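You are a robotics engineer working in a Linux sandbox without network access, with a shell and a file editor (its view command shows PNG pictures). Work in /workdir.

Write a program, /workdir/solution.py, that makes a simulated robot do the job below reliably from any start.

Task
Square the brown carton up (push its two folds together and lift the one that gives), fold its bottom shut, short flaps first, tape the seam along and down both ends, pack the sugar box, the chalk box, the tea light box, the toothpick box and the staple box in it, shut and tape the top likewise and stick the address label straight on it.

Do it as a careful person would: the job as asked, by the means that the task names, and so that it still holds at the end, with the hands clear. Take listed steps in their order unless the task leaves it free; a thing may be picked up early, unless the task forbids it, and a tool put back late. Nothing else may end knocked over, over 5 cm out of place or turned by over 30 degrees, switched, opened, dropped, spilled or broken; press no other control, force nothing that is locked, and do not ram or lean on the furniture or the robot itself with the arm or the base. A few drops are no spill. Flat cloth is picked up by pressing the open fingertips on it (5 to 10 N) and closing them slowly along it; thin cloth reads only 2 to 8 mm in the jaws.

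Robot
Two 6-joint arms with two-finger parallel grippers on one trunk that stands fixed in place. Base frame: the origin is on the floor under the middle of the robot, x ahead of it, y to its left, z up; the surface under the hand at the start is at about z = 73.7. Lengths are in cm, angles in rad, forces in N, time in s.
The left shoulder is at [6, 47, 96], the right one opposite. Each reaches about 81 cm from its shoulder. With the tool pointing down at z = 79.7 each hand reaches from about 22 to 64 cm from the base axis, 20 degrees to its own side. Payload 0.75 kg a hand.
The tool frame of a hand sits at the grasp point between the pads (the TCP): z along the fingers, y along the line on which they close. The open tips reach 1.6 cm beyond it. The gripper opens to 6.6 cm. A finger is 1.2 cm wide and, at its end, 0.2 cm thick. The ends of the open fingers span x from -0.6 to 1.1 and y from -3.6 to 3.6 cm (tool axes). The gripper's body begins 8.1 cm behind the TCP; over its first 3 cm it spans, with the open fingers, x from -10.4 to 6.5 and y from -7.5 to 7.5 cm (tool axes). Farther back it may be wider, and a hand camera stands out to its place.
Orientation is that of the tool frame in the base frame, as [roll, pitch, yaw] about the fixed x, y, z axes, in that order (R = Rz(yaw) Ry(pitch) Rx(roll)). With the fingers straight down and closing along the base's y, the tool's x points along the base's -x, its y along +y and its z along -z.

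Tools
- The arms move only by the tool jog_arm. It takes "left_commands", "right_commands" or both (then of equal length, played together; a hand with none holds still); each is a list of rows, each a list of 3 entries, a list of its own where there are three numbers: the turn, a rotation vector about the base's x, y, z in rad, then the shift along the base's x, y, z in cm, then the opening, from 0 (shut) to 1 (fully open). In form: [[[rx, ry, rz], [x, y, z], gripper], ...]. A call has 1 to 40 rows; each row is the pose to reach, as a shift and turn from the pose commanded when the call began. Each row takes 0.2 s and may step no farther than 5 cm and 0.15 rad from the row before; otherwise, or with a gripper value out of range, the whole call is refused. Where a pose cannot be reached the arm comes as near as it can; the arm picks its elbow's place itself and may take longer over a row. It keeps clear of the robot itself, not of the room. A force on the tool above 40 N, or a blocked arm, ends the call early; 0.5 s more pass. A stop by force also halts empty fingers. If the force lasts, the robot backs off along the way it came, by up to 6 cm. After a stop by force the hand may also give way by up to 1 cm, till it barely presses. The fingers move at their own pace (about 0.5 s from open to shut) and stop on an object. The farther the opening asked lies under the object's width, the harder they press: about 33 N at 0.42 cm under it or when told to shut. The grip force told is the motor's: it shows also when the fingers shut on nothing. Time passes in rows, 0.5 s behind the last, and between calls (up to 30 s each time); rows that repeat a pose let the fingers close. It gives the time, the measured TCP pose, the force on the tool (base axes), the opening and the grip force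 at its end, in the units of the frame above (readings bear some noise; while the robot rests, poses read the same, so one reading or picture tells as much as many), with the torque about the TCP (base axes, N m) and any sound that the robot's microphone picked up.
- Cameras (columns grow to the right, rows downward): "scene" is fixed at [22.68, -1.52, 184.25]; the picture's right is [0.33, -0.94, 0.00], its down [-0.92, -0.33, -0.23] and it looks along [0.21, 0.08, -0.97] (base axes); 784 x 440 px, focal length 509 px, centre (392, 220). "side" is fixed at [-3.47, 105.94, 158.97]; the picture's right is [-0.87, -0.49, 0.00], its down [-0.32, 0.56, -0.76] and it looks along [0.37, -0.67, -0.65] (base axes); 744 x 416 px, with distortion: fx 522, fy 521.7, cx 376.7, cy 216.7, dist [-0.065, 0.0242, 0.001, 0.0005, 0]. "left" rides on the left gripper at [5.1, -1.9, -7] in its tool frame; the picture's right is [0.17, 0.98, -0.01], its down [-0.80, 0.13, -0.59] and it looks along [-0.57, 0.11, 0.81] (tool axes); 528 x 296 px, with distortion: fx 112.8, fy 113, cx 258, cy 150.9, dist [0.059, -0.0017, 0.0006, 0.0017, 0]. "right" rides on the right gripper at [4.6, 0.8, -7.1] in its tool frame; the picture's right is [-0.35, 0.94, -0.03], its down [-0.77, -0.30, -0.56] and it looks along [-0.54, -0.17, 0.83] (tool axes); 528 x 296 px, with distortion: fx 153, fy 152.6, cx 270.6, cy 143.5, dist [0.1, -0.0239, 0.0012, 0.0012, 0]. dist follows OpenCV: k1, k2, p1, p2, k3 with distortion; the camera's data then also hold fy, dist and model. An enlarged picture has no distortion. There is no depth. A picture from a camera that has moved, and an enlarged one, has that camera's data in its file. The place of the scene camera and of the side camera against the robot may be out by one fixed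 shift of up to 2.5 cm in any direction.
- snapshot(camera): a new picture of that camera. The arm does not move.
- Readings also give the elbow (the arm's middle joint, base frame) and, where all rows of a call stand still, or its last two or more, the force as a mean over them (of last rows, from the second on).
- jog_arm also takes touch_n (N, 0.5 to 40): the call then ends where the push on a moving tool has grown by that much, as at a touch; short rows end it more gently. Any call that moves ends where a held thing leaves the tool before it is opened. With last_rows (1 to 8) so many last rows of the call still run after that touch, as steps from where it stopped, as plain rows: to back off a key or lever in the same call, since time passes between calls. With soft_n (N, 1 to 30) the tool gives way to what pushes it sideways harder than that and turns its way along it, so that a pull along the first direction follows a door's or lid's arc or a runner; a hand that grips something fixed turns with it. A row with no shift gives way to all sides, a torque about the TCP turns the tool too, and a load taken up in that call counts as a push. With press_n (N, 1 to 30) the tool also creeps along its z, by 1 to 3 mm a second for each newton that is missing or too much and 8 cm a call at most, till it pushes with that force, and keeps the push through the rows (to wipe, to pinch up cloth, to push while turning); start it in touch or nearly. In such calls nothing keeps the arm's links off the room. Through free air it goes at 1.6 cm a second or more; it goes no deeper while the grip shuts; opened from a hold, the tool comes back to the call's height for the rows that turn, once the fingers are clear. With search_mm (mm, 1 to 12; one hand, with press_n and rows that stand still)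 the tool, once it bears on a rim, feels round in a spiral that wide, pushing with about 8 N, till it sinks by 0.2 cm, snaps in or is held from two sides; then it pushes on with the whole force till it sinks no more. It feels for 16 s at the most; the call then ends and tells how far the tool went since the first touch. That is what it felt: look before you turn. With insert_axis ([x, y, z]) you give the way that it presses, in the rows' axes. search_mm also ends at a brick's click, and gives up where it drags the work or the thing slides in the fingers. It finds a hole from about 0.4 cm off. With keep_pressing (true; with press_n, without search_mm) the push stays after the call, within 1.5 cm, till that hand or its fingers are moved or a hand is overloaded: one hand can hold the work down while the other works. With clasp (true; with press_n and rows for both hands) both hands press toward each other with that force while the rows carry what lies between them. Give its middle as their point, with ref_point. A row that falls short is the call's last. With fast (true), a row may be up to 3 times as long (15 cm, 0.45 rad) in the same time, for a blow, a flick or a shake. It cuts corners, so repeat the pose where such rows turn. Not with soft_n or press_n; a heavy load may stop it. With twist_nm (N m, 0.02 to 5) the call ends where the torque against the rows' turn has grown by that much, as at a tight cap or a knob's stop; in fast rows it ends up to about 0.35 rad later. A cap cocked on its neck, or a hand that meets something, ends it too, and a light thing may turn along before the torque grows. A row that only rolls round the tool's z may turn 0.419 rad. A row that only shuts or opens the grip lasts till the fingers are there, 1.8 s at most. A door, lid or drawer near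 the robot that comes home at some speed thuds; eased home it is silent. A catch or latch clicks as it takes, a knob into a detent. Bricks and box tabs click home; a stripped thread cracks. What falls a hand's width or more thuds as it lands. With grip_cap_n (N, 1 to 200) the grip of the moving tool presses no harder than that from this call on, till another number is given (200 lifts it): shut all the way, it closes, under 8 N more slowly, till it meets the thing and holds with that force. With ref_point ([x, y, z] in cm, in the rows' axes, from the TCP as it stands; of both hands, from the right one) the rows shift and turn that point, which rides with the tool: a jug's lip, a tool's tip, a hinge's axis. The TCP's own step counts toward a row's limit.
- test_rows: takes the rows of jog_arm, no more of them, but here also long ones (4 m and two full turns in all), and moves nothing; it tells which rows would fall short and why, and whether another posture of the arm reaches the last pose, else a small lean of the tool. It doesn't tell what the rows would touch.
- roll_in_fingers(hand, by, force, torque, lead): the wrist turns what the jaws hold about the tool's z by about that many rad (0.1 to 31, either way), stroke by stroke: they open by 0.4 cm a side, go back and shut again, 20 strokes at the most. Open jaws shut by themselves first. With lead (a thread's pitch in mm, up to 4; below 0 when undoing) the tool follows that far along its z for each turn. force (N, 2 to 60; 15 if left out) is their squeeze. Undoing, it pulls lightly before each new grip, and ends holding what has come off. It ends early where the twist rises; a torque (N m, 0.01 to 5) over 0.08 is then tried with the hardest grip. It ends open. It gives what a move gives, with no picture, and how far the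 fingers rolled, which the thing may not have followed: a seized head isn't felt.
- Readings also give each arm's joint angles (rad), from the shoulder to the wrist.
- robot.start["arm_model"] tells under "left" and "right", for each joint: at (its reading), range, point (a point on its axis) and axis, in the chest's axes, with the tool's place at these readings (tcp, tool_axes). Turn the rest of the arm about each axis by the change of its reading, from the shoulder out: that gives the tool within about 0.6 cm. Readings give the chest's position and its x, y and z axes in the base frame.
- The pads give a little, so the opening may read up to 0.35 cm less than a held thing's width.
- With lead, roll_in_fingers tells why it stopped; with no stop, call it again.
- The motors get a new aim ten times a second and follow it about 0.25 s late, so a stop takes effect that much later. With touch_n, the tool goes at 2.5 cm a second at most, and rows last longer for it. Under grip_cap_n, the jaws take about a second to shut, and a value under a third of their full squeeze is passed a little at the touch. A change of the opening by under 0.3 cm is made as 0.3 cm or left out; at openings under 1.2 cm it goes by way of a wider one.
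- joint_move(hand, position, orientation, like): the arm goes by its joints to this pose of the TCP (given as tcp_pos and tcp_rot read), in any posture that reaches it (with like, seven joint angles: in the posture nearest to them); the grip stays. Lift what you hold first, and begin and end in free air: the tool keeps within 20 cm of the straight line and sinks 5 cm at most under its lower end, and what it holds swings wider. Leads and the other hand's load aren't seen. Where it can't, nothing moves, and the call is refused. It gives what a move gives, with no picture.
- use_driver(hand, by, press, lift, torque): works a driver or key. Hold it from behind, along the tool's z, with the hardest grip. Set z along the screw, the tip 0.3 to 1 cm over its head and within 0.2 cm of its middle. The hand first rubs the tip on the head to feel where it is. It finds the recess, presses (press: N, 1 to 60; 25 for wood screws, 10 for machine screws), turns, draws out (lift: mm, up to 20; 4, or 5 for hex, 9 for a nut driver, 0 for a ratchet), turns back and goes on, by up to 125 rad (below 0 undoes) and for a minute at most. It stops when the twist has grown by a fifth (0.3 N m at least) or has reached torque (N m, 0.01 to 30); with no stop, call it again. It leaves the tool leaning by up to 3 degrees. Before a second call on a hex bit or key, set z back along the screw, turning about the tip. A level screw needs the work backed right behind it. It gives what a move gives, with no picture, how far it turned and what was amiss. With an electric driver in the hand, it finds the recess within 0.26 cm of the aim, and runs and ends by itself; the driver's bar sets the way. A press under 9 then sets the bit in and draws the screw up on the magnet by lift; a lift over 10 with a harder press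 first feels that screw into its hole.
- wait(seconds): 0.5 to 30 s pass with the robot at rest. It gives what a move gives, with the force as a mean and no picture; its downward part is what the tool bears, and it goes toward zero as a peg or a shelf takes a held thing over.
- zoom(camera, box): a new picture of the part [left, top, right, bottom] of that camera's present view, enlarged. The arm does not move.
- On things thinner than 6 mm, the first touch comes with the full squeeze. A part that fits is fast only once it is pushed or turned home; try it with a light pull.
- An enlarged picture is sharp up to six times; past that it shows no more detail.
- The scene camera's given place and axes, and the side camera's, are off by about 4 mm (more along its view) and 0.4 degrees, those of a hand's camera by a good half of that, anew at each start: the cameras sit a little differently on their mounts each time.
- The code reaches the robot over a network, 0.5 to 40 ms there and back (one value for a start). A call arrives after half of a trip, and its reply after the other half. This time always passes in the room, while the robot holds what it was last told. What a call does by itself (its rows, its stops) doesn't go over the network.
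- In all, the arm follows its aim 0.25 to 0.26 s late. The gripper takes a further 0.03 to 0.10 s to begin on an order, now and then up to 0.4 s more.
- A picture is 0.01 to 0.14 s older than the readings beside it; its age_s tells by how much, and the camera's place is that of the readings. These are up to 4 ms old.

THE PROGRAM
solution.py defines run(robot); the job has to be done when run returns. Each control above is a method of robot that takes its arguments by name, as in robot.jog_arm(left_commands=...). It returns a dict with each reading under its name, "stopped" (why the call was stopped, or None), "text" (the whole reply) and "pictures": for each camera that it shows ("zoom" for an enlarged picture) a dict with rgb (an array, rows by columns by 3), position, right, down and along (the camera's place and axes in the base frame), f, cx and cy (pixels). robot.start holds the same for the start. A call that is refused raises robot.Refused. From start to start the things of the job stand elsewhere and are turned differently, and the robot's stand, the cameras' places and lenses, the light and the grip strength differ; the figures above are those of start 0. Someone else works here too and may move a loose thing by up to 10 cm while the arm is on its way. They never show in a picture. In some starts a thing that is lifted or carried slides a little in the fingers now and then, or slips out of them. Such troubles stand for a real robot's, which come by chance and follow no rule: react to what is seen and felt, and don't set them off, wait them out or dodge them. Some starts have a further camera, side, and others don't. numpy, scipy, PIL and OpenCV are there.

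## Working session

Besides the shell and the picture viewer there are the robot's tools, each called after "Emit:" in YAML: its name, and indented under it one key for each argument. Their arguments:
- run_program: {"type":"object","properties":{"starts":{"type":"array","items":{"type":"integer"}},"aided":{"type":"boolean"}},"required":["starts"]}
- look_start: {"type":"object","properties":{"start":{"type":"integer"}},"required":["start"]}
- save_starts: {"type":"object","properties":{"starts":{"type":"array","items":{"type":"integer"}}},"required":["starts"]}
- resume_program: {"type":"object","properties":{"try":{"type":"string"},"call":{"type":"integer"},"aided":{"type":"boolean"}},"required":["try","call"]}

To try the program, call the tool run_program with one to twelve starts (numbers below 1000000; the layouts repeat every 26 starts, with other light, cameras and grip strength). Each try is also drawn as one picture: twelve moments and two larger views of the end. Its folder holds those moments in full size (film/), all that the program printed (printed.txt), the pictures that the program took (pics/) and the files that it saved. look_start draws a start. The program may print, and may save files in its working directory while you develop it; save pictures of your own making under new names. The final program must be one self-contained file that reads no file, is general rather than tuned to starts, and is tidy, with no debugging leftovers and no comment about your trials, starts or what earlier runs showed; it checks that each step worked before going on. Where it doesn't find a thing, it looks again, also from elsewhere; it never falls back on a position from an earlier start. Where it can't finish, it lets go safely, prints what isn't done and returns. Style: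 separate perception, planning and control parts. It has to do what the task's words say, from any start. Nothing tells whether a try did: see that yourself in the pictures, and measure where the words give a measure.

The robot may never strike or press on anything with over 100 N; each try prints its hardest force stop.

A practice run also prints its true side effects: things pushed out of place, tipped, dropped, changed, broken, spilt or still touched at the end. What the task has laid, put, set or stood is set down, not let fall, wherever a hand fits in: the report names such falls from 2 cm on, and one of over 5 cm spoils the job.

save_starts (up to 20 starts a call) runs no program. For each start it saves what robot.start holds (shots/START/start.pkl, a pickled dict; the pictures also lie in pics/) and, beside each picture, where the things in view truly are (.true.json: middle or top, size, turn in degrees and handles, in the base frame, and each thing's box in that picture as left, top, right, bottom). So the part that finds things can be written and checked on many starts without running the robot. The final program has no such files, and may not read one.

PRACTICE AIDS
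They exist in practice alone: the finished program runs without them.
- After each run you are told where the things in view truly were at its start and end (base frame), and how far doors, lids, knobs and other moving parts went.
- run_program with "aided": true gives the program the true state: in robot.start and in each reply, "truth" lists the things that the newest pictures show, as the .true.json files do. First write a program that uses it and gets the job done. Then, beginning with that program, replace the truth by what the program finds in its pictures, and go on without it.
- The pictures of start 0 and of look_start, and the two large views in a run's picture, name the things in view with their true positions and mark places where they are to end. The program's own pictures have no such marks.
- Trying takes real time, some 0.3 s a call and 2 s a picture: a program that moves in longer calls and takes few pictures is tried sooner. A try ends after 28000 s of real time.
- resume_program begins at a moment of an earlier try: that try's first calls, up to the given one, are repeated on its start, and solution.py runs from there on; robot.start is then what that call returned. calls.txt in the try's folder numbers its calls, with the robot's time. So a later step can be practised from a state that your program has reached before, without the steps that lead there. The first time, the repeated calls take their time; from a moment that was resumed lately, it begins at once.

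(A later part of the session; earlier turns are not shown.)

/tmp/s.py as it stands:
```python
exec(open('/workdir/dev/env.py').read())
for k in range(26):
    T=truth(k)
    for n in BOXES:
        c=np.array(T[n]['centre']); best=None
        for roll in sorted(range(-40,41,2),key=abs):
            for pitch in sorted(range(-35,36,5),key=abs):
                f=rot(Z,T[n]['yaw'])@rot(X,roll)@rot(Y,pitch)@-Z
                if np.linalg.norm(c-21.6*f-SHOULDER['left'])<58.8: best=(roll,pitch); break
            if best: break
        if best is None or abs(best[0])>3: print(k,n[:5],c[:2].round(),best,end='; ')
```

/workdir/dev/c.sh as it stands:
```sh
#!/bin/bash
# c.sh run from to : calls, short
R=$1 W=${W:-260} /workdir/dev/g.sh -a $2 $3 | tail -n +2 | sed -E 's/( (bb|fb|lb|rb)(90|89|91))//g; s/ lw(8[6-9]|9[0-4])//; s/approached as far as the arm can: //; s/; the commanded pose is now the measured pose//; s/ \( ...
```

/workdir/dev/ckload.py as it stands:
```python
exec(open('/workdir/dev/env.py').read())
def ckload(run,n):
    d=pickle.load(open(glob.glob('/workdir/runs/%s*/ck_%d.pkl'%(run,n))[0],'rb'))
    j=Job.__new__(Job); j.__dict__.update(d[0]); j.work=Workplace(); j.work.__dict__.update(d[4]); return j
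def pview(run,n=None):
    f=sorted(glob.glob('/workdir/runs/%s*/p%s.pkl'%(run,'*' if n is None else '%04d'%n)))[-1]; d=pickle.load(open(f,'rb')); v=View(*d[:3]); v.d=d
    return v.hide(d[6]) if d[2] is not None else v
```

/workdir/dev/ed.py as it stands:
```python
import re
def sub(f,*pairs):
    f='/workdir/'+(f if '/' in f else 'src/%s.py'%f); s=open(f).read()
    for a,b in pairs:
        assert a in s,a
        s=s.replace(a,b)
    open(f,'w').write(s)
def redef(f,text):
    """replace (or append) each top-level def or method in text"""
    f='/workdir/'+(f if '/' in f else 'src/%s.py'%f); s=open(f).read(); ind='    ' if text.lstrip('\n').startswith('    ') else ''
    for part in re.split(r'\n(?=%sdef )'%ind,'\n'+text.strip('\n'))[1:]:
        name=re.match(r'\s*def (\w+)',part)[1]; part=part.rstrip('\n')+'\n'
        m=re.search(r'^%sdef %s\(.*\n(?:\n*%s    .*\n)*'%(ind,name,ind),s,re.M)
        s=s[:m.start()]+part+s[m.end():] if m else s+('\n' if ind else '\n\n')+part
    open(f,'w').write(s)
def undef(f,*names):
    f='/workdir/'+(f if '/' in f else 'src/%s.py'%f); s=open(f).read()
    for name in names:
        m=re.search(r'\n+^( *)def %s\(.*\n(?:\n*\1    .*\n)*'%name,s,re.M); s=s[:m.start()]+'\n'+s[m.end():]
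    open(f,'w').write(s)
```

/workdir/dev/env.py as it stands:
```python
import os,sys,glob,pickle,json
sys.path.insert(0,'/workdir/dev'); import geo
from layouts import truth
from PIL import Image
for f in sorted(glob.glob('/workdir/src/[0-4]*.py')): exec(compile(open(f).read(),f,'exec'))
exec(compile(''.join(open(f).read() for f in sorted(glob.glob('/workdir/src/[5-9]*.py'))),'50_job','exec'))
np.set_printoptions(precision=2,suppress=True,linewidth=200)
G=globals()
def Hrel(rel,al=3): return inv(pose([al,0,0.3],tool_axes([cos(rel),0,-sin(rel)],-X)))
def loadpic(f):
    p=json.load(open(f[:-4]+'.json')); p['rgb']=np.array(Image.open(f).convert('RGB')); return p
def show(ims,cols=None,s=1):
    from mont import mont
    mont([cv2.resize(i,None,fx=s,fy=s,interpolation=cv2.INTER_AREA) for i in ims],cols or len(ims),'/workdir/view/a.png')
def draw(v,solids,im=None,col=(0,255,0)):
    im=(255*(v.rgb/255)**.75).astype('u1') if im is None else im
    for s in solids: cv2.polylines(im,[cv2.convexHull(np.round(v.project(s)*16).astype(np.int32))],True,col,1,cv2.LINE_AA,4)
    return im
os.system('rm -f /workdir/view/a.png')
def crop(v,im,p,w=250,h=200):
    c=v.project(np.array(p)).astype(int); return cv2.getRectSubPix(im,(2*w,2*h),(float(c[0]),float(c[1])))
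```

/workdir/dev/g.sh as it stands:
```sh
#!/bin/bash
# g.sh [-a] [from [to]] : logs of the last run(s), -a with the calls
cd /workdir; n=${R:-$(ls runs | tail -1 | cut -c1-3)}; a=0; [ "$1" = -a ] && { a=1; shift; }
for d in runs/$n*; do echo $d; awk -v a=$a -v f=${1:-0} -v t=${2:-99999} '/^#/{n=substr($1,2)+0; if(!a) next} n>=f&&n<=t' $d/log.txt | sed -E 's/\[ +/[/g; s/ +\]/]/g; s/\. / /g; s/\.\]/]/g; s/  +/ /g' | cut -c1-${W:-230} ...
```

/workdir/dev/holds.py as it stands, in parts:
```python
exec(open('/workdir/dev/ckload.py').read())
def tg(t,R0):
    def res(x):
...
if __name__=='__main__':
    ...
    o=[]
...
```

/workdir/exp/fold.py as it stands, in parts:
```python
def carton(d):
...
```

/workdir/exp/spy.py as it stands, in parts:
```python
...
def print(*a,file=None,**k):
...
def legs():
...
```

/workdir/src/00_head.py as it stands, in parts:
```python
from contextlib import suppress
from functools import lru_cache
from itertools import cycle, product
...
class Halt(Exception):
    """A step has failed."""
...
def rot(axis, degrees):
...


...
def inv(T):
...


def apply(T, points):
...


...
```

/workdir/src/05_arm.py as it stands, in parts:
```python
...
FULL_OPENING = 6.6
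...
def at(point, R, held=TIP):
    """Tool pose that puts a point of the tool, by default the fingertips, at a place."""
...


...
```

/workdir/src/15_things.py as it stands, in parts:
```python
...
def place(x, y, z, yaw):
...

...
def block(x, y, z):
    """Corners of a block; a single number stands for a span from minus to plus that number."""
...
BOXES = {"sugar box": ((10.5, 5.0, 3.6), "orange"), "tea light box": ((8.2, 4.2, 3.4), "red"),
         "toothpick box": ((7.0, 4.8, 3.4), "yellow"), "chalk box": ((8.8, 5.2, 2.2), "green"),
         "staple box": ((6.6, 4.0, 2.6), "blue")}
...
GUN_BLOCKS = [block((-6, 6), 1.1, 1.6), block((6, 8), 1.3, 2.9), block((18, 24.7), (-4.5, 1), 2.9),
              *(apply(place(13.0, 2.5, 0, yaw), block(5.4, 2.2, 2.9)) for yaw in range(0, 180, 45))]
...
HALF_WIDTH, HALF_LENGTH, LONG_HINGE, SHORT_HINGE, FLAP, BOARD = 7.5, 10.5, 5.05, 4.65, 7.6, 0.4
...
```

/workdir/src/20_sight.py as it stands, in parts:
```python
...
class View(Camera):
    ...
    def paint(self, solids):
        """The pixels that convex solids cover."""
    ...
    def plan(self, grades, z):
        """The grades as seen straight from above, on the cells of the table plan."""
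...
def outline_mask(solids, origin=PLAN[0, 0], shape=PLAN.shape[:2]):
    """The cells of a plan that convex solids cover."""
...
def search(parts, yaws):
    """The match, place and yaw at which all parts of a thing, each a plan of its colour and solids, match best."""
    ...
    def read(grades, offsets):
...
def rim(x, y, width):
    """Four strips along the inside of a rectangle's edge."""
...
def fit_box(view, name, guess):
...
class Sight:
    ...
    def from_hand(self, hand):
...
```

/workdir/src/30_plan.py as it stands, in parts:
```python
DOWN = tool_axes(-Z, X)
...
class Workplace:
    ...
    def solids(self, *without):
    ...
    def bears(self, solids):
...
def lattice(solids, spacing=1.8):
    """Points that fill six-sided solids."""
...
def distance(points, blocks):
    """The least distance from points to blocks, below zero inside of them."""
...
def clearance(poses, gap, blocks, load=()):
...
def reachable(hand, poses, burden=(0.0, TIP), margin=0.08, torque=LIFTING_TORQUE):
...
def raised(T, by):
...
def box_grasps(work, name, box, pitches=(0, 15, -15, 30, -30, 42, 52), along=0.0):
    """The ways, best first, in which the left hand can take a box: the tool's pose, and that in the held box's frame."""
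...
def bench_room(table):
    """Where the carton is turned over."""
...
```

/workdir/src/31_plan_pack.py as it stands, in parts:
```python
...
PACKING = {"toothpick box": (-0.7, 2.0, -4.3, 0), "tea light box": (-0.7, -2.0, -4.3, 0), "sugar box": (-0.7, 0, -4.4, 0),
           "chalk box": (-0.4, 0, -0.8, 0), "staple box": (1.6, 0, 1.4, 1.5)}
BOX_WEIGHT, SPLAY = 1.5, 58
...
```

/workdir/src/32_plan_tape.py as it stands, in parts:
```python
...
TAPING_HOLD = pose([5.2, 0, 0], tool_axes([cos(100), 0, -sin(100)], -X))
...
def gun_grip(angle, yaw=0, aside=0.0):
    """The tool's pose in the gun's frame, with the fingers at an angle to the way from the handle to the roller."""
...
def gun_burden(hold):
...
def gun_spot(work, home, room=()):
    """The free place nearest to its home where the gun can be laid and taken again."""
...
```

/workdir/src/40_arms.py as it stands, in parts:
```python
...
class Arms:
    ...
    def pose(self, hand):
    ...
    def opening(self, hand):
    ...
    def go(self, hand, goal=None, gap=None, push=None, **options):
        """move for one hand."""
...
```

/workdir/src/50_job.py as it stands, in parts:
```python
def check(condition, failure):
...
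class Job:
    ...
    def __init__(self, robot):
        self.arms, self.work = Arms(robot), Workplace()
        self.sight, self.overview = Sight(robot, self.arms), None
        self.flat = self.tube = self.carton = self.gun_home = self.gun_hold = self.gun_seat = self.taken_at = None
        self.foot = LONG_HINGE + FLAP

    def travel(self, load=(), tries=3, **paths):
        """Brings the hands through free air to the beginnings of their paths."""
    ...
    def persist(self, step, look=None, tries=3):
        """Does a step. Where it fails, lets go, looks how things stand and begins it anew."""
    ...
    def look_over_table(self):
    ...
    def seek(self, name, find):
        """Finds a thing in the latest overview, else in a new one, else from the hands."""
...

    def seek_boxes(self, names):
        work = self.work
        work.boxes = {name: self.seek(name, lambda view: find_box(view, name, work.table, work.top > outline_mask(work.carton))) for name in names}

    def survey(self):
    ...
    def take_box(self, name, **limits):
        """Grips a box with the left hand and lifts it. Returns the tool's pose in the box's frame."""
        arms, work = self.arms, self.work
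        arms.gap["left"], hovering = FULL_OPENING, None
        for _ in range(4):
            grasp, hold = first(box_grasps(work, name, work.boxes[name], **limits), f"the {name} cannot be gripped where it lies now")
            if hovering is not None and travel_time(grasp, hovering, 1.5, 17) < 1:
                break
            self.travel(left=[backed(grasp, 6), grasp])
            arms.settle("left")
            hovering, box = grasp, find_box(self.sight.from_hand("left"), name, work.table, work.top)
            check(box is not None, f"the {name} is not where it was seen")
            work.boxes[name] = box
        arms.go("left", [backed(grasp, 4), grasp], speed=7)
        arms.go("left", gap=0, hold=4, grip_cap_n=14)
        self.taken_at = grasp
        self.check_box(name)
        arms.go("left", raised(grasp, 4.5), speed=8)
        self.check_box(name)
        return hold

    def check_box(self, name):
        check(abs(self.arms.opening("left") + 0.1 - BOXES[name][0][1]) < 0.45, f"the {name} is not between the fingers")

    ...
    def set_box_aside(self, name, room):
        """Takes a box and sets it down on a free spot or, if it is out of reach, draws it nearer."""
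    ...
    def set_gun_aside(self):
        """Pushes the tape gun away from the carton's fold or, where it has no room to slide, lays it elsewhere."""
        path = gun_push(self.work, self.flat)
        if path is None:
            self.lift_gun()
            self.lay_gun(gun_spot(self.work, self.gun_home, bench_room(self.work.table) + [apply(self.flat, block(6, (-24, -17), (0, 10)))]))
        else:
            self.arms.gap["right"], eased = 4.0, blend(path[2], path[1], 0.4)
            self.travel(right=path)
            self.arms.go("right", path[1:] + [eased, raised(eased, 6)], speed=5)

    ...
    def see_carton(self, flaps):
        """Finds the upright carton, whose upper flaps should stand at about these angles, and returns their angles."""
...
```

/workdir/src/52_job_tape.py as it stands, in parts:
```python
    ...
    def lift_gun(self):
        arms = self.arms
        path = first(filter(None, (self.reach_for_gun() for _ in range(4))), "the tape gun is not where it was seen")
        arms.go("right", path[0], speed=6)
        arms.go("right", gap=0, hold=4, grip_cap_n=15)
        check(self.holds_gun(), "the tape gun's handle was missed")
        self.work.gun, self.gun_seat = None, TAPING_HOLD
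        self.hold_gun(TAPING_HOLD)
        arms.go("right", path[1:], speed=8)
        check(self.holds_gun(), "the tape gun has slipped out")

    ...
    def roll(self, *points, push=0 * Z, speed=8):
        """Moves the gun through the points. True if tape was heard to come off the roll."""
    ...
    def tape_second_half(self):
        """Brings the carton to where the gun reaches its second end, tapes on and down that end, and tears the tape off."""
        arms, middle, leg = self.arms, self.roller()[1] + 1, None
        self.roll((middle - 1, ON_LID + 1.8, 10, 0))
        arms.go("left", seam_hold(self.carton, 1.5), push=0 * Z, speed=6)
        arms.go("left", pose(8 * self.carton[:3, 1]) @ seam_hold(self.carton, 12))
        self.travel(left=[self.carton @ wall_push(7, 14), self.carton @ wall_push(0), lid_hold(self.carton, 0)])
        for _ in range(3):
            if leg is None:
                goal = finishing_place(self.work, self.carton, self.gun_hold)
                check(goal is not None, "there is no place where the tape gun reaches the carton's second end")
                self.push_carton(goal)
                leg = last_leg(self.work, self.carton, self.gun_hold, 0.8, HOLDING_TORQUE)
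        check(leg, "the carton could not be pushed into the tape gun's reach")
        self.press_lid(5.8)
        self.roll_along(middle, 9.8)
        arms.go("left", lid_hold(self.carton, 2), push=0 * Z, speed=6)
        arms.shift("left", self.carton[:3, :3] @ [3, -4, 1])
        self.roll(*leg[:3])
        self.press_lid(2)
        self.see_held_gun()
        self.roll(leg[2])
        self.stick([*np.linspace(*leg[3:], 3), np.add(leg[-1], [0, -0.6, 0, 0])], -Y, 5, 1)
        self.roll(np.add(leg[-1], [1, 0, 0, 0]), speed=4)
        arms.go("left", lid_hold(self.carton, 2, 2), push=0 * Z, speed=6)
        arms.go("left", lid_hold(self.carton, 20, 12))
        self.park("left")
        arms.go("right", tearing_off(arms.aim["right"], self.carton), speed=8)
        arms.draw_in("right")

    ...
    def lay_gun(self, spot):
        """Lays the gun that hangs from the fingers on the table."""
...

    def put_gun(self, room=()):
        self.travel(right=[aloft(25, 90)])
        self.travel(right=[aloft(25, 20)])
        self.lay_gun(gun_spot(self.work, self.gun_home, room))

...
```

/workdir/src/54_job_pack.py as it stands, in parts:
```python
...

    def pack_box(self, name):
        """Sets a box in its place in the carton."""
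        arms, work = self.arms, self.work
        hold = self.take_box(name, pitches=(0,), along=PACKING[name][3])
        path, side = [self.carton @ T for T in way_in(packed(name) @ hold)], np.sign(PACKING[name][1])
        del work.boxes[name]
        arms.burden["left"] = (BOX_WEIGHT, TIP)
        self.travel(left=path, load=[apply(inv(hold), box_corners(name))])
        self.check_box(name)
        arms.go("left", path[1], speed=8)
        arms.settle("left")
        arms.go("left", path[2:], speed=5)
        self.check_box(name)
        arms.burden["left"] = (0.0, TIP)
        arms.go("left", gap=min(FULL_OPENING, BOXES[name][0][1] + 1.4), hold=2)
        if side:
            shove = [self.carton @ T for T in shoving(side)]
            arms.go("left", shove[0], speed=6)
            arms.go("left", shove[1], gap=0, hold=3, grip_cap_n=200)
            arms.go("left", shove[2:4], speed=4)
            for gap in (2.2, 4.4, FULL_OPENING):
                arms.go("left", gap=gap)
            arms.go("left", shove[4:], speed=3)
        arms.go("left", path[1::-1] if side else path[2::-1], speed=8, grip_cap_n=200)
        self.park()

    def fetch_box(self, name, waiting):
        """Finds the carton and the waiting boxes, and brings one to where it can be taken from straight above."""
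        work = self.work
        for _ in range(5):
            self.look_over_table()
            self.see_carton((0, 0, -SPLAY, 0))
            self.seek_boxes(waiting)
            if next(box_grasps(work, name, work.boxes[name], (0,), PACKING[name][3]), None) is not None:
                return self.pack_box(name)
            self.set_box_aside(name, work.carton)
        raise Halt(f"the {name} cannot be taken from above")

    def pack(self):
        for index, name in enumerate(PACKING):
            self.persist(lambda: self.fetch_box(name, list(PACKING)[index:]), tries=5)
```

View /workdir/view/a.png

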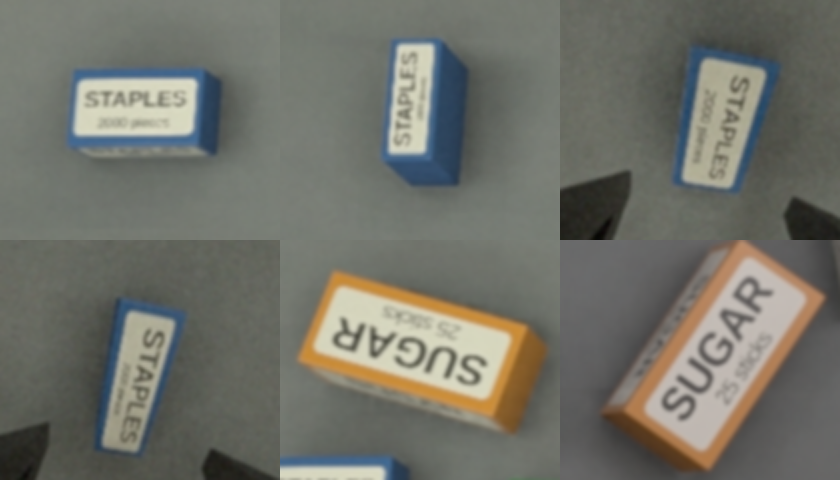

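```bash
cd /workdir && cat > /tmp/a.py <<'E'
exec(open('dev/ckload.py').read())
ims=[]
for r,n in (('117_start3',461),('117_start3',481),('117_start3',625)):
    v=pview(r,n); t=v.d[3]['red tape gun']; print(t['centre'],t['yaw'],t['tilt']); ims.append(crop(v,draw(v,[]),[42,-35,75],380,380))
show(ims,3,.5)
E
python3 /tmp/a.py; dev/c.sh 117_start2 578 596; dev/c.sh 117_start8 570 584
```

```text
[40.1, -29.9, 76.8] 18.0 0
[38.0, -31.6, 76.8] 17.0 0
[38.8, -43.4, 76.8] 22.0 0
#578 l [47.2 -7.5 85.6] e [-.3 -.1 -.1] F [0 0 2] o .0 | bt90 ft90 lt90 rt90 C[52.4 -4.5 79.7] -41 90
#579 l [47.2 -7.5 85.5] e [-.3 -.1 -.1] F [0 0 12] o .0 | bt90 ft90 lt90 rt90 C[52.4 -4.5 79.7] -41 90
#580 l [47.2 -7.5 85.6] e [-.3 -.1 .1] F [-2 2 15] o .0 | bt90 ft90 lt90 rt90 C[52.4 -4.5 79.7] -41 90
#582 r [26.2 12.3 88.6] e [-.1 -.1 -.4] F [-2 -5 -2] o 2.2 | bt90 ft90 lt90 C[52.4 -4.5 79.7] -41 90
#583 r [27.5 11.9 88.5] e [1 -.4 -.4] F [-1 4 -3] o 2.2 | bt90 ft90 lt90 C[52.4 -4.5 79.7] -41 90
 !583 heard: rip
#584 r [27 11.5 87.7] e [-.1 -.2 -1.2] F [-3 9 -8] o 2.2 | bt90 ft90 lt90 C[52.4 -4.5 79.7] -41 90
#585 r [27.4 11.5 87.6] e [0 0 .3] F [-4 1 2] o 2.2 | bt90 ft90 lt90 C[52.4 -4.5 79.7] -41 90
 !585 heard: rip
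#586 r [27.4 11.5 85.7] e [0 0 -.1] F [-5 1 1] o 2.2 | bt90 ft90 lt90 C[52.4 -4.5 79.7] -41 90
 !586 heard: rip
r-RR
#587 r [27.6 11.6 85.3] e [1.3 -.8 -.4] F [-2 -2 -1] o 2.2 | bt90 ft90 lt90 C[52.4 -4.5 79.7] -41 90
 !587 right hand out of reach, row 2 (row 2: the arm would meet the robot's body; short by 1.7 cm and .087 rad) [-.76, .86, 1.15, -1.12, .64, .98] [1.31, .72, 1.8, .34, -.77, -1.55]
Trying again: an arm fell short of its pose.
#588 l [47.3 -7.5 85.5] e [-.2 -.1 0] F [0 0 1] o .0 r [28.1 11.8 85.9] e [.5 .3 .6] F [0 0 -8] o 2.2 | bt90 ft90 lt90 C[52.4 -4.5 79.7] -41 90
#589 l [47.4 -7.6 86] e [-.1 -.3 .5] F [0 1 3] o 2.0 | bt90 ft90 lt90 C[52.4 -4.5 79.7] -41 90
#590 l [46.8 -3.4 90.6] e [0 -0 .2] F [1 -1 -3] o 2.0 | bt90 ft90 lt90 C[52.4 -4.5 79.7] -41 90
#591 r [26.8 10.3 93.7] e [.1 .4 1] F [1 3 -9] o 2.2 | bt90 ft90 lt90 C[52.7 -4.9 79.7] -40 90
#592 l [10 75.9 105.9] e [0 -.1 -.1] F [1 4 2] o 2.0 | bt90 ft90 lt90 C[52.7 -4.9 79.7] -40 90
#593 r [43.8 -30.8 116.8] e [.4 .5 1.1] F [5 1 -3] o 2.2 | bt90 ft90 lt90 C[52.7 -4.9 79.7] -40 90
 !593 heard: snap
#594 r [46.6 -30.9 116.4] e [4.3 .9 9.8] F [-4 0 -5] o 2.2 | bt90 ft90 lt90 C[52.7 -4.9 79.7] -40 90
 !594 right hand out of reach, row 4 (row 4: the arm can't take that pose from this posture; short by .6 cm and .035 rad) [1.43, -.22, 1.76, .02, 1.66, -.14] [.41, -.44, 2.21, .91, -.06, -.9]
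#595 | bt90 ft90 lt90 C[52.7 -4.9 79.7] -40 90
#596 r [42.3 -31.8 106.6] e [0 .1 0] F [-4 -1 -6] o 2.2 | bt90 ft90 lt90 C[52.7 -4.9 79.7] -40 90
runs/117_start21
#578 l [27.9 13.2 97.1] e [.1 0 -.1] F [2 -3 0] o 6.6 | bt90 ft90 lt90 rt90 C[43.1 5.2 79.1] -55 90
#579 l [25.8 16.3 94.5] e [-.1 0 0] F [0 0 -4] o 6.6 | bt90 ft90 lt90 rt90 C[43.1 5.2 79.1] -55 90
#580 l [28.1 13.2 92.4] e [-.1 .1 0] F [-3 4 0] o 6.6 | bt90 ft90 lt90 rt90 C[43.1 5.2 79.1] -55 90
#581 l [29.7 10.8 80.4] e [-.2 .1 0] F [-2 4 1] o 6.6 | bt90 ft90 lt90 C[43.1 5.2 79.1] -55 90
#582 l [40.2 -4.2 80.7] e [0 -0 .3] F [-6 8 1] o 6.6 r [50 -12.9 106] e [-.1 -.2 -.5] F [0 0 -6] o 2.2 | bt90 ft90 lt90 C[53.4 -8.3 79.1] -49 90
#583 l [39 -3 80.5] e [-.2 0 .1] F [5 -7 -3] o 6.6 | bt90 ft90 lt90 C[53.4 -8.3 79.1] -49 90
#584 l [38.3 -1.9 92.6] e [0 -0 .2] F [0 -1 -4] o .0 | bt90 ft90 lt90 rt90 C[53.4 -8.3 79.1] -49 90
#586 l [48 -4.2 85.2] e [.1 .2 0] F [1 0 2] o .0 | bt90 ft90 lt90 rt90 C[53.4 -8.3 79.1] -49 90
#587 l [48 -4.2 84.9] e [.1 .2 -.3] F [2 0 9] o .0 | bt90 ft90 lt90 rt90 C[53.4 -8.3 79.1] -49 90
#588 l [48.1 -4.2 84.8] e [.1 .2 -.1] F [0 3 14] o .0 | bt90 ft90 lt90 rt90 C[53.4 -8.3 79.1] -49 90
#589 l [48.1 -4.2 84.8] e [.1 .2 .1] F [-1 2 15] o .0 | bt90 ft90 lt90 rt90 C[53.4 -8.3 79.1] -49 90
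#590 r [49.2 -12 105.1] e [0 -.1 -.4] F [1 0 -1] o 2.2 | bt90 ft90 lt90 rt90 C[53.4 -8.3 79.1] -49 90
#591 r [49.2 -12 104.3] e [-.1 -.1 -1.1] F [1 0 -2] o 2.2 | bt90 ft90 lt90 rt90 C[53.4 -8.3 79.1] -49 90
#592 r [49.2 -12 104] e [-.1 -.1 -.4] F [1 0 2] o 2.2 | bt90 ft90 lt90 rt90 C[53.4 -8.3 79.1] -49 90
#593 r [49.2 -12 104.1] e [-.1 -.1 0] F [-2 -3 7] o 2.2 | bt90 ft90 lt90 rt90 C[53.4 -8.3 79.1] -49 90
#594 r [49.2 -12 104] e [-.1 -.1 .3] F [-2 -3 8] o 2.2 | bt90 ft90 lt90 rt90 C[53.4 -8.3 79.1] -49 90
#595 r [49.2 -12.1 104.1] e [-.1 -.1 .7] F [-3 -3 11] o 2.2 | bt90 ft90 lt90 rt90 C[53.4 -8.3 79.1] -49 90
#596 r [47.4 -9.9 104.1] e [.3 -.5 1] F [0 -3 9] o 2.2 | bt90 ft90 lt90 rt90 C[53.4 -8.3 79.1] -49 90
 !596 heard: rip
#570 r [27.9 12.3 87.7] e [0 .1 -.1] F [-1 -3 -1] o 2.2 | bt90 ft90 lt90 rt90 C[53.2 -8.7 78.4] -48 90
#571 l [47.5 -10.5 84.5] e [-.3 -.3 0] F [-1 2 2] o .0 | bt90 ft90 lt90 rt90 C[53.2 -8.7 78.4] -48 90
#572 l [47.6 -10.4 84.1] e [-.3 -.2 -.3] F [3 -4 10] o .0 | bt90 ft90 lt90 rt90 C[53.2 -8.7 78.4] -48 90
#573 l [47.6 -10.4 84.1] e [-.3 -.2 0] F [0 1 12] o .0 | bt90 ft90 lt90 rt90 C[53.2 -8.7 78.4] -48 90
#574 l [47.6 -10.4 84.1] e [-.3 -.2 .1] F [-1 2 14] o .0 | bt90 ft90 lt90 rt90 C[53.2 -8.7 78.4] -48 90
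#575 l [47.6 -10.4 84.1] e [-.3 -.2 .3] F [-3 4 15] o .0 | bt90 ft90 lt90 rt90 C[53.2 -8.7 78.4] -48 90
 held#576 [3.8 0 .5] rel109 G[4.1 .2 -.1] rel110 tw1 ca-0
#577 r [27.9 12.6 87.5] e [0 -0 -.3] F [-2 -6 -2] o 2.2 | bt90 ft90 lt90 C[53.2 -8.7 78.4] -48 90
#578 r [29.5 11.7 87.2] e [1.4 -.7 -.6] F [0 4 -3] o 2.2 | bt90 ft90 lt90 C[53.2 -8.7 78.4] -48 90
#579 r [29.2 11.2 87.3] e [.3 -.3 -.5] F [-1 9 -8] o 2.2 | bt90 ft90 lt90 C[53.2 -8.7 78.4] -48 90
#580 r [29.2 11.1 87.4] e [.1 -.1 -.4] F [-2 10 -7] o 2.2 | bt90 ft90 lt90 C[53.2 -8.7 78.4] -48 90
 !580 heard: rip
#581 r [29.5 10.8 86.1] e [.2 -.2 -.1] F [-5 0 -1] o 2.3 | bt90 ft90 lt90 C[53.2 -8.7 78.4] -48 90
 !581 heard: rip
#582 r [29.6 10.7 84.4] e [.2 -.2 -.2] F [-5 -1 -1] o 2.3 | bt90 ft90 lt90 C[53.2 -8.7 78.4] -48 90
 !582 heard: snap, rip
--rRR
#583 r [28.8 11.8 84] e [.9 -.8 -.6] F [-1 -2 -5] o 2.3 | bt90 ft90 lt90 C[53.2 -8.7 78.4] -48 90
 !583 right hand out of reach, row 3 (row 3: the arm would meet the robot's body; short by 1.1 cm and .07 rad) [-.79, 1.01, .96, -1.2, .66, 1.02] [1.3, .74, 1.76, .29, -.67, -1.5]
Trying again: an arm fell short of its pose.
#584 l [47.8 -10.4 84.2] e [0 -.2 .3] F [-2 2 1] o .0 r [29 12.3 84.7] e [.2 .5 .8] F [1 1 -8] o 2.3 | bt90 ft90 lt90 C[53.2 -8.7 78.4] -48 90
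```

View /workdir/view/a.png

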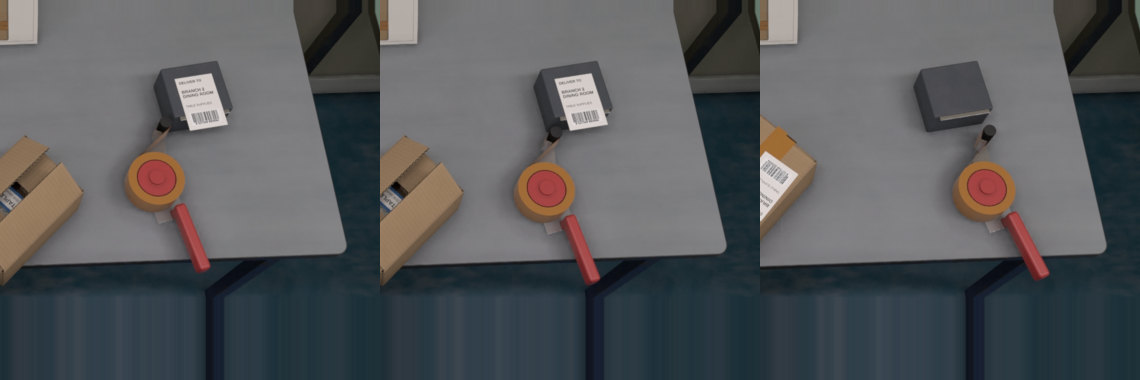

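```bash
cd /workdir; dev/c.sh 117_start8 563 570; grep -n -B6 -A8 "snap, rip" runs/117_start8/log.txt | tail -16 | cut -c1-120; python3 dev/holds.py 117
```

```text
#563 r [48.5 -12.6 104.7] e [0 .2 -.9] F [1 0 -1] o 2.2 | bt90 ft90 lt90 rt90 C[53.2 -8.7 78.4] -48 90
#564 r [48.4 -12.7 104.7] e [-.1 .1 -.1] F [-1 -1 5] o 2.2 | bt90 ft90 lt90 rt90 C[53.2 -8.7 78.4] -48 90
 !564 heard: rip
#565 r [46.7 -10.7 104.7] e [.4 -.4 .3] F [1 0 4] o 2.2 | bt90 ft90 lt90 rt90 C[53.2 -8.7 78.4] -48 90
 !565 heard: rip
#566 r [44.6 -8.4 104.8] e [.4 -.5 .3] F [-2 -4 6] o 2.2 | bt90 ft90 lt90 rt90 C[53.2 -8.7 78.4] -48 90
 !566 heard: rip
#567 r [42.4 -5.7 104.7] e [.4 -.3 .2] F [-2 -4 6] o 2.2 | bt90 ft90 lt90 rt90 C[53.2 -8.7 78.4] -48 90
 !567 heard: rip
-rRRR
#568 l [48.3 -4.7 86.7] e [.2 .1 .3] F [2 -3 -3] o .0 | bt90 ft90 lt90 rt90 C[53.2 -8.7 78.4] -48 90
#569 l [53.3 -5.7 87.9] e [.3 .2 .4] F [-8 6 1] o .0 | bt90 ft90 lt90 rt90 C[53.2 -8.7 78.4] -48 90
#570 r [27.9 12.3 87.7] e [0 .1 -.1] F [-1 -3 -1] o 2.2 | bt90 ft90 lt90 rt90 C[53.2 -8.7 78.4] -48 90
--
609-#692 r [28.9 15.1 87.6] e [ 0.1 -0.1 -0. ] F [-2 -5 -1] o 2.2 | bt90 fb90 ft90 lb90 lt90 lw90 C[54.  -4.7 78.4] -46 
610-#693 r [30.4 14.2 87. ] e [ 1.4 -0.8 -0.6] F [-1  5 -4] o 2.2 | bt90 fb90 ft90 lb90 lt90 lw90 C[54.1 -4.8 78.4] -46 
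611-  !693  heard: rip
612-#694 r [30.2 13.7 87.1] e [ 0.2 -0.4 -0.5] F [-1 10 -8] o 2.2 | bt90 fb90 ft90 lb90 lt90 lw90 C[54.1 -4.8 78.4] -46 
613-#695 r [30.2 13.8 85.6] e [ 0.1 -0.1 -0.3] F [-5 -1 -1] o 2.2 | bt90 fb90 ft90 lb90 lt90 lw90 C[54.1 -4.8 78.4] -46 
614-#696 r [30.3 13.6 84.2] e [-0.1 -0.  -0.1] F [-6  0 -1] o 2.3 | bt90 fb90 ft90 lb90 lt90 lw90 C[54.1 -4.8 78.4] -46 
615:  !696  heard: rip, snap, rip
616-r-_R
617-#697 r [29.3 14.6 82.8] e [ 0.5 -0.6 -1.5] F [ 0  0 -9] o 2.3 | bt90 fb90 ft90 lb90 lt90 lw90 C[54.1 -4.8 78.4] -46 
618-#698 l [48.8 -6.8 86.7] e [ 0.  -0.2  0.2] F [ 2 -1 -4] o 0.0 | bt90 fb90 ft90 lb90 lt90 lw90 C[54.1 -4.8 78.4] -46 
619-#699 l [ 49.1   7.9 104.6] e [0.2 0.3 0.2] F [ 2 -1 -2] o 0.0 | bt90 fb90 ft90 lb90 lt90 lw90 C[54.1 -4.8 78.4] -46 
620-#700 l [ 10.3  76.  106.2] e [ 0.3 -0.   0.2] F [2 3 0] o 0.0 | bt90 fb90 ft90 lb90 lt90 lw90 C[54.1 -4.8 78.4] -46 
621-#701 r [42.9  6.6 98. ] e [ 0.2 -0.2 -0.8] F [-1 -2 -2] o 2.2 | bt90 fb90 ft90 lb90 lt90 lw90 C[54.1 -4.8 78.4] -46 
622-  !701  heard: snap
623-#702 r [ 43.6 -31.3 114.9] e [ 0.1  0.  -0.8] F [ 5  2 -4] o 2.2 | bt90 ft90 lt90 C[54.1 -4.8 78.4] -46 90
117_start0 201:4.2,-0.5,110 202:4.2,-0.5,109 210:5.0,-0.7,110 227:5.0,-0.7,110 244:5.1,-0.6,110 256:4.6,-1.0,108
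117_start2 243:4.6,-0.6,103 244:4.6,-0.6,103 252:5.3,-0.7,103 268:5.3,-0.7,103 284:5.9,-0.8,102 296:5.0,-0.9,103 540:4.5,-0.6,103 541:4.5,-0.6,103 549:5.4,-0.7,102 565:5.2,-0.7,102 581:5.9,-0.8,102 633:4.2,-0.1,109 634:4.3,-0.1,109 642:5.1,-0.4,108 658:5.1,-0.3,108 675:5.6,-0.4,108 687:4.7,-0.5,108
117_start21 255:5.1,0.0,104 256:5.1,0.0,104 264:5.0,0.1,104 280:4.9,0.1,105 300:4.8,0.3,106 312:4.7,0.2,109 559:5.5,-0.5,102 560:5.5,-0.5,102 568:5.3,-0.5,102 585:5.3,-0.5,102 607:5.0,-0.3,102 619:5.1,-0.6,103
117_start3 197:5.5,-0.2,98 198:5.4,-0.2,98 206:4.6,-0.2,98 222:4.6,-0.2,98 242:4.3,0.1,100 254:4.8,-0.1,100 497:4.7,-0.2,110 498:4.7,-0.3,110 506:4.0,-0.1,109 522:4.0,-0.1,109 539:3.7,0.1,110 551:4.1,0.2,108
117_start8 192:4.4,-0.8,108 193:4.4,-0.8,108 201:5.0,-0.8,107 217:4.9,-0.8,108 234:4.8,-0.7,105 246:4.4,-0.9,98 531:4.1,-0.2,111 532:4.1,-0.2,111 540:4.3,-0.1,108 557:4.2,-0.2,109 576:4.1,-0.1,110 648:4.8,-0.7,104 649:4.8,-0.7,104 659:4.9,-0.8,99 675:4.8,-0.8,101 691:4.8,-0.6,101 703:4.5,-0.8,100
```

```bash
cd /workdir; python3 - <<'E'
import glob
from PIL import Image
fs=sorted(glob.glob('/workdir/runs/11[67]*/v*legs.png')); print(fs)
ims=[Image.open(f) for f in fs]; o=Image.new('RGB',(sum(i.width+10 for i in ims),175)); x=0
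for i in ims: o.paste(i,(x,0)); x+=i.width+10
o.save('/workdir/view/a.png')
E
```

```text
['/workdir/runs/116_start1/v0677_legs.png', '/workdir/runs/117_start2/v0792_legs.png', '/workdir/runs/117_start21/v0724_legs.png', '/workdir/runs/117_start8/v0826_legs.png']
```

View /workdir/view/a.png

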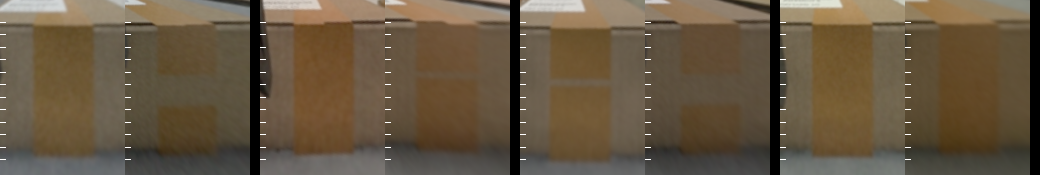

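```bash
cd /workdir
cat > /tmp/e.py <<'E'
exec(open('/workdir/dev/ed.py').read())
redef('20_sight','''
def find_box(view, name, table, top, handled=False):
    """The pose of a box on the part of the plan marked in top: a white panel in a frame of the box's colour.

    A box that has been handled may show its plain underside instead.
    """
    (length, width, height), colour = BOXES[name]
    own, white = (view.plan(grades, table + height) * top for grades in (view.tinge[colour], view.colour["white"]))
    for panel, least in ((white, 0.42), (own, 0.7))[:1 + handled]:
        match, x, y, yaw = search([(own, rim(length / 2, width / 2, 0.5)), (panel, [block(length / 2 - 0.8, width / 2 - 0.8, 0)]),
                                   (1 - np.maximum(own, white), rim(length / 2 + 2, width / 2 + 2, 1))], range(0, 180, 10))
        if match > least:
            return fit_box(view, name, place(x, y, table + height / 2, yaw))
    return None
''')
redef('31_plan_pack','''
def lifted(tool):
    """The left hand straight over a pose, as high as the carton's flaps if it can."""
    return next((raised(tool, up) for up in (18, 14, 10, 5) if reachable("left", [tool, raised(tool, up)])), tool)


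def tipping(work, name, hold):
    """The left hand's path with a box that stands on a long side: down on a free spot, to a grip at its top, over and away."""
    (length, width, height), box, others = BOXES[name][0], work.boxes[name], work.solids(name, "table")
    shifts = sorted(product(range(-15, 16, 5), repeat=2), key=np.linalg.norm)
    for shift, yaw, side in product(shifts, range(0, 360, 30), (1, -1)):
        spot, edge, grip = place(*box[:2, 3] + shift, work.table, yaw), pose(side * height / 2 * Y), at((width - 1.6) * Z, DOWN)
        over = [spot @ edge @ pose(0.3 * Z, rot(X, -side * angle)) @ inv(edge) @ grip for angle in (26, 52)]
        away = pose(4.5 * side * spot[:3, 1] + 1.5 * Z) @ over[-1]
        path, bed = [raised(spot, height / 2) @ hold, spot @ grip, *over, away, raised(away, 6)], [apply(spot, block(length / 2 + 2, 9, (0, 3)))]
        if work.bears(bed) and distance(lattice(bed), others) > 1 and reachable("left", path, margin=0.2) and clearance(path, 5.0, others) > 1:
            return path
    raise Halt(f"there is no room to lay the {name} flat")
''')
redef('32_plan_tape','''
def inward_lift(work, gun, path):
    """The lifting path, slanted away from the table's edge as far as the table under it is free."""
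    points, blocks = apply(gun, lattice(GUN_BLOCKS, 2.5)), work.solids("gun", "table")
    drifts = sorted((far * rot(Z, bearing) @ X for far, bearing in product((14, 10, 6, 3), range(-75, 76, 15))), key=lambda drift: -drift[0])
    for drift in drifts:
        slanted = [pose(share * drift + arc * gun[:3, 0]) @ T for T, share, arc in zip(path, (0, 0, 0.2, 1), (0, 1, 3, 3))]
        if all(distance(points + share * drift, blocks) > min(1, distance(points, blocks)) - 0.2 for share in (0.2, 0.5, 1)) \\
                and reachable("right", slanted, gun_burden(gun_grip(25))) and clearance(slanted[1:], 2.0, blocks) > 0.8:
            return slanted
    return path
''')
sub('52_job_tape',('''        self.work.gun, self.gun_seat = None, TAPING_HOLD
''','''        path = inward_lift(self.work, self.work.gun, path)
        self.work.gun, self.gun_seat = None, TAPING_HOLD
'''),('''        self.roll(np.add(leg[-1], [1, 0, 0, 0]), speed=4)
''','''        with suppress(FellShort):
            self.roll(np.add(leg[-1], [1, 0.6, 0, 0]), speed=4)
'''))
sub('58_job_run',('''            self.lift_gun()
            self.lay_gun(gun_spot(self.work, self.gun_home))
''','''            self.persist(self.move_gun)
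'''))
sub('52_job_tape',('''    def put_gun(self''','''    def move_gun(self, room=()):
        self.lift_gun()
        self.lay_gun(gun_spot(self.work, self.gun_home, room))

    def put_gun(self'''))
sub('50_job',('''            self.lift_gun()
            self.lay_gun(gun_spot(self.work, self.gun_home, bench_room(self.work.table) + [apply(self.flat, block(6, (-24, -17), (0, 10)))]))
''','''            self.move_gun(bench_room(self.work.table) + [apply(self.flat, block(6, (-24, -17), (0, 10)))])
'''),('''        self.foot = LONG_HINGE + FLAP
''','''        self.foot, self.handled = LONG_HINGE + FLAP, set()
'''),('''find_box(self.sight.from_hand("left"), name, work.table, work.top)''','''self.spot_box(name, self.sight.from_hand("left"))'''),
('''        self.taken_at = grasp
''','''        self.taken_at = grasp
        self.handled.add(name)
'''),('''    def seek_boxes(self, names):
        work = self.work
        work.boxes = {name: self.seek(name, lambda view: find_box(view, name, work.table, work.top > outline_mask(work.carton))) for name in names}
''','''    def spot_box(self, name, view):
        work = self.work
        covered = view.plan(view.paint(work.solids("table", "platform", "sign", *BOXES)), work.table + BOXES[name][0][2])
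        return find_box(view, name, work.table, work.top > covered, name in self.handled)

    def seek_boxes(self, names):
        self.work.boxes = {name: self.seek(name, partial(self.spot_box, name)) for name in names}
'''),('''        check(abs(self.arms.opening("left") + 0.1 - BOXES[name][0][1]) < 0.45,''','''        check(min(abs(self.arms.opening("left") + 0.1 - across) for across in BOXES[name][0][1:]) < 0.45,'''))
sub('00_head',('import lru_cache','import lru_cache, partial'))
sub('54_job_pack',('''    def pack_box(self, name):
        """Sets a box in its place in the carton."""
        arms, work = self.arms, self.work
        hold = self.take_box(name, pitches=(0,), along=PACKING[name][3])
''','''    def lay_flat(self, name, hold):
        """Sets down the held box, which stood on a long side, and tips it over."""
        arms, path = self.arms, tipping(self.work, name, hold)
        self.travel(left=[raised(path[0], 4.5), *path], load=[block(5, 2.6, 3)])
        arms.go("left", raised(path[0], 0.1), speed=6)
        arms.go("left", gap=FULL_OPENING, hold=2)
        arms.go("left", path[1], speed=6)
        arms.go("left", gap=0, hold=4)
        arms.go("left", path[2:4], speed=4, turn=20)
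        arms.go("left", gap=BOXES[name][0][2] + 1.5, hold=2)
        arms.go("left", path[4:], speed=4, grip_cap_n=200)

    def pack_box(self, name, hold):
        """Sets the held box in its place in the carton."""
        arms, work = self.arms, self.work
'''),('''        self.travel(left=path, load''','''        arms.go("left", lifted(arms.aim["left"]), speed=10)
        self.travel(left=path, load'''))
redef('54_job_pack','''
    def fetch_box(self, name, waiting):
        """Finds the carton and the waiting boxes, makes one lie flat where it can be taken from straight above, and packs it."""
        work, limits = self.work, {"pitches": (0,), "along": PACKING[name][3]}
        for _ in range(5):
            self.look_over_table()
            self.see_carton((0, 0, -SPLAY, 0))
            self.seek_boxes(waiting)
            if next(box_grasps(work, name, work.boxes[name], **limits), None) is None:
                self.set_box_aside(name, work.carton)
                continue
            hold = self.take_box(name, **limits)
            if self.arms.opening("left") > BOXES[name][0][1] - 0.5:
                return self.pack_box(name, hold)
            self.lay_flat(name, hold)
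        raise Halt(f"the {name} cannot be taken from above")
''')
E
python3 /tmp/e.py; cat dev/all.sh; cat dev/dry_more.py | cut -c1-220; wc dev/dry*.py
```

```text
#!/bin/bash
cd /workdir; (python3 dev/dry2.py "$1" $(seq 0 12) > /tmp/d1.txt 2>&1 &  python3 dev/dry2.py "$1" $(seq 13 25) > /tmp/d2.txt 2>&1; wait); cat /tmp/d1.txt /tmp/d2.txt | sed -E 's/ [0-9]+ calls [0-9]+s//; s/array//g; s/  +/ /g' | cut -c1-200 | uniq | tr '\n' ';' | cut -c1-1800
_pf=Job.push_folds
Job.push_folds=lambda s,st,steps:(_pf(s,st,steps),-steps[-1][0]/25)[1]

fit_held_gun=lambda v,t,h:pose([1.1,0,0])@gun_grip(99)
def upright(j,foot=12.65):
    j.foot=foot; j.carton=place(*BENCH[:2],j.work.table+foot,45); j.work.carton=moved(j.carton,carton_panels((50,85,50,85),foot>7))

Job.look_over_table=lambda s:s.park()
Job.seek=lambda s,name,find:{'tape gun':s.work.gun,'label':s.work.label,**s.work.boxes}[name]
fit_lying_gun=lambda v,g:g; fit_label=lambda v,g:g
def whole(j):
    for f in list(STEPS.values())[1:]: f(j)
Arms.overshoot=lambda s,h:0*Z
Arms.heard=lambda s:'rip'
  49  200 3115 dev/dry.py
  44  165 2908 dev/dry2.py
  14   30  603 dev/dry_more.py
 107  395 6626 total
```

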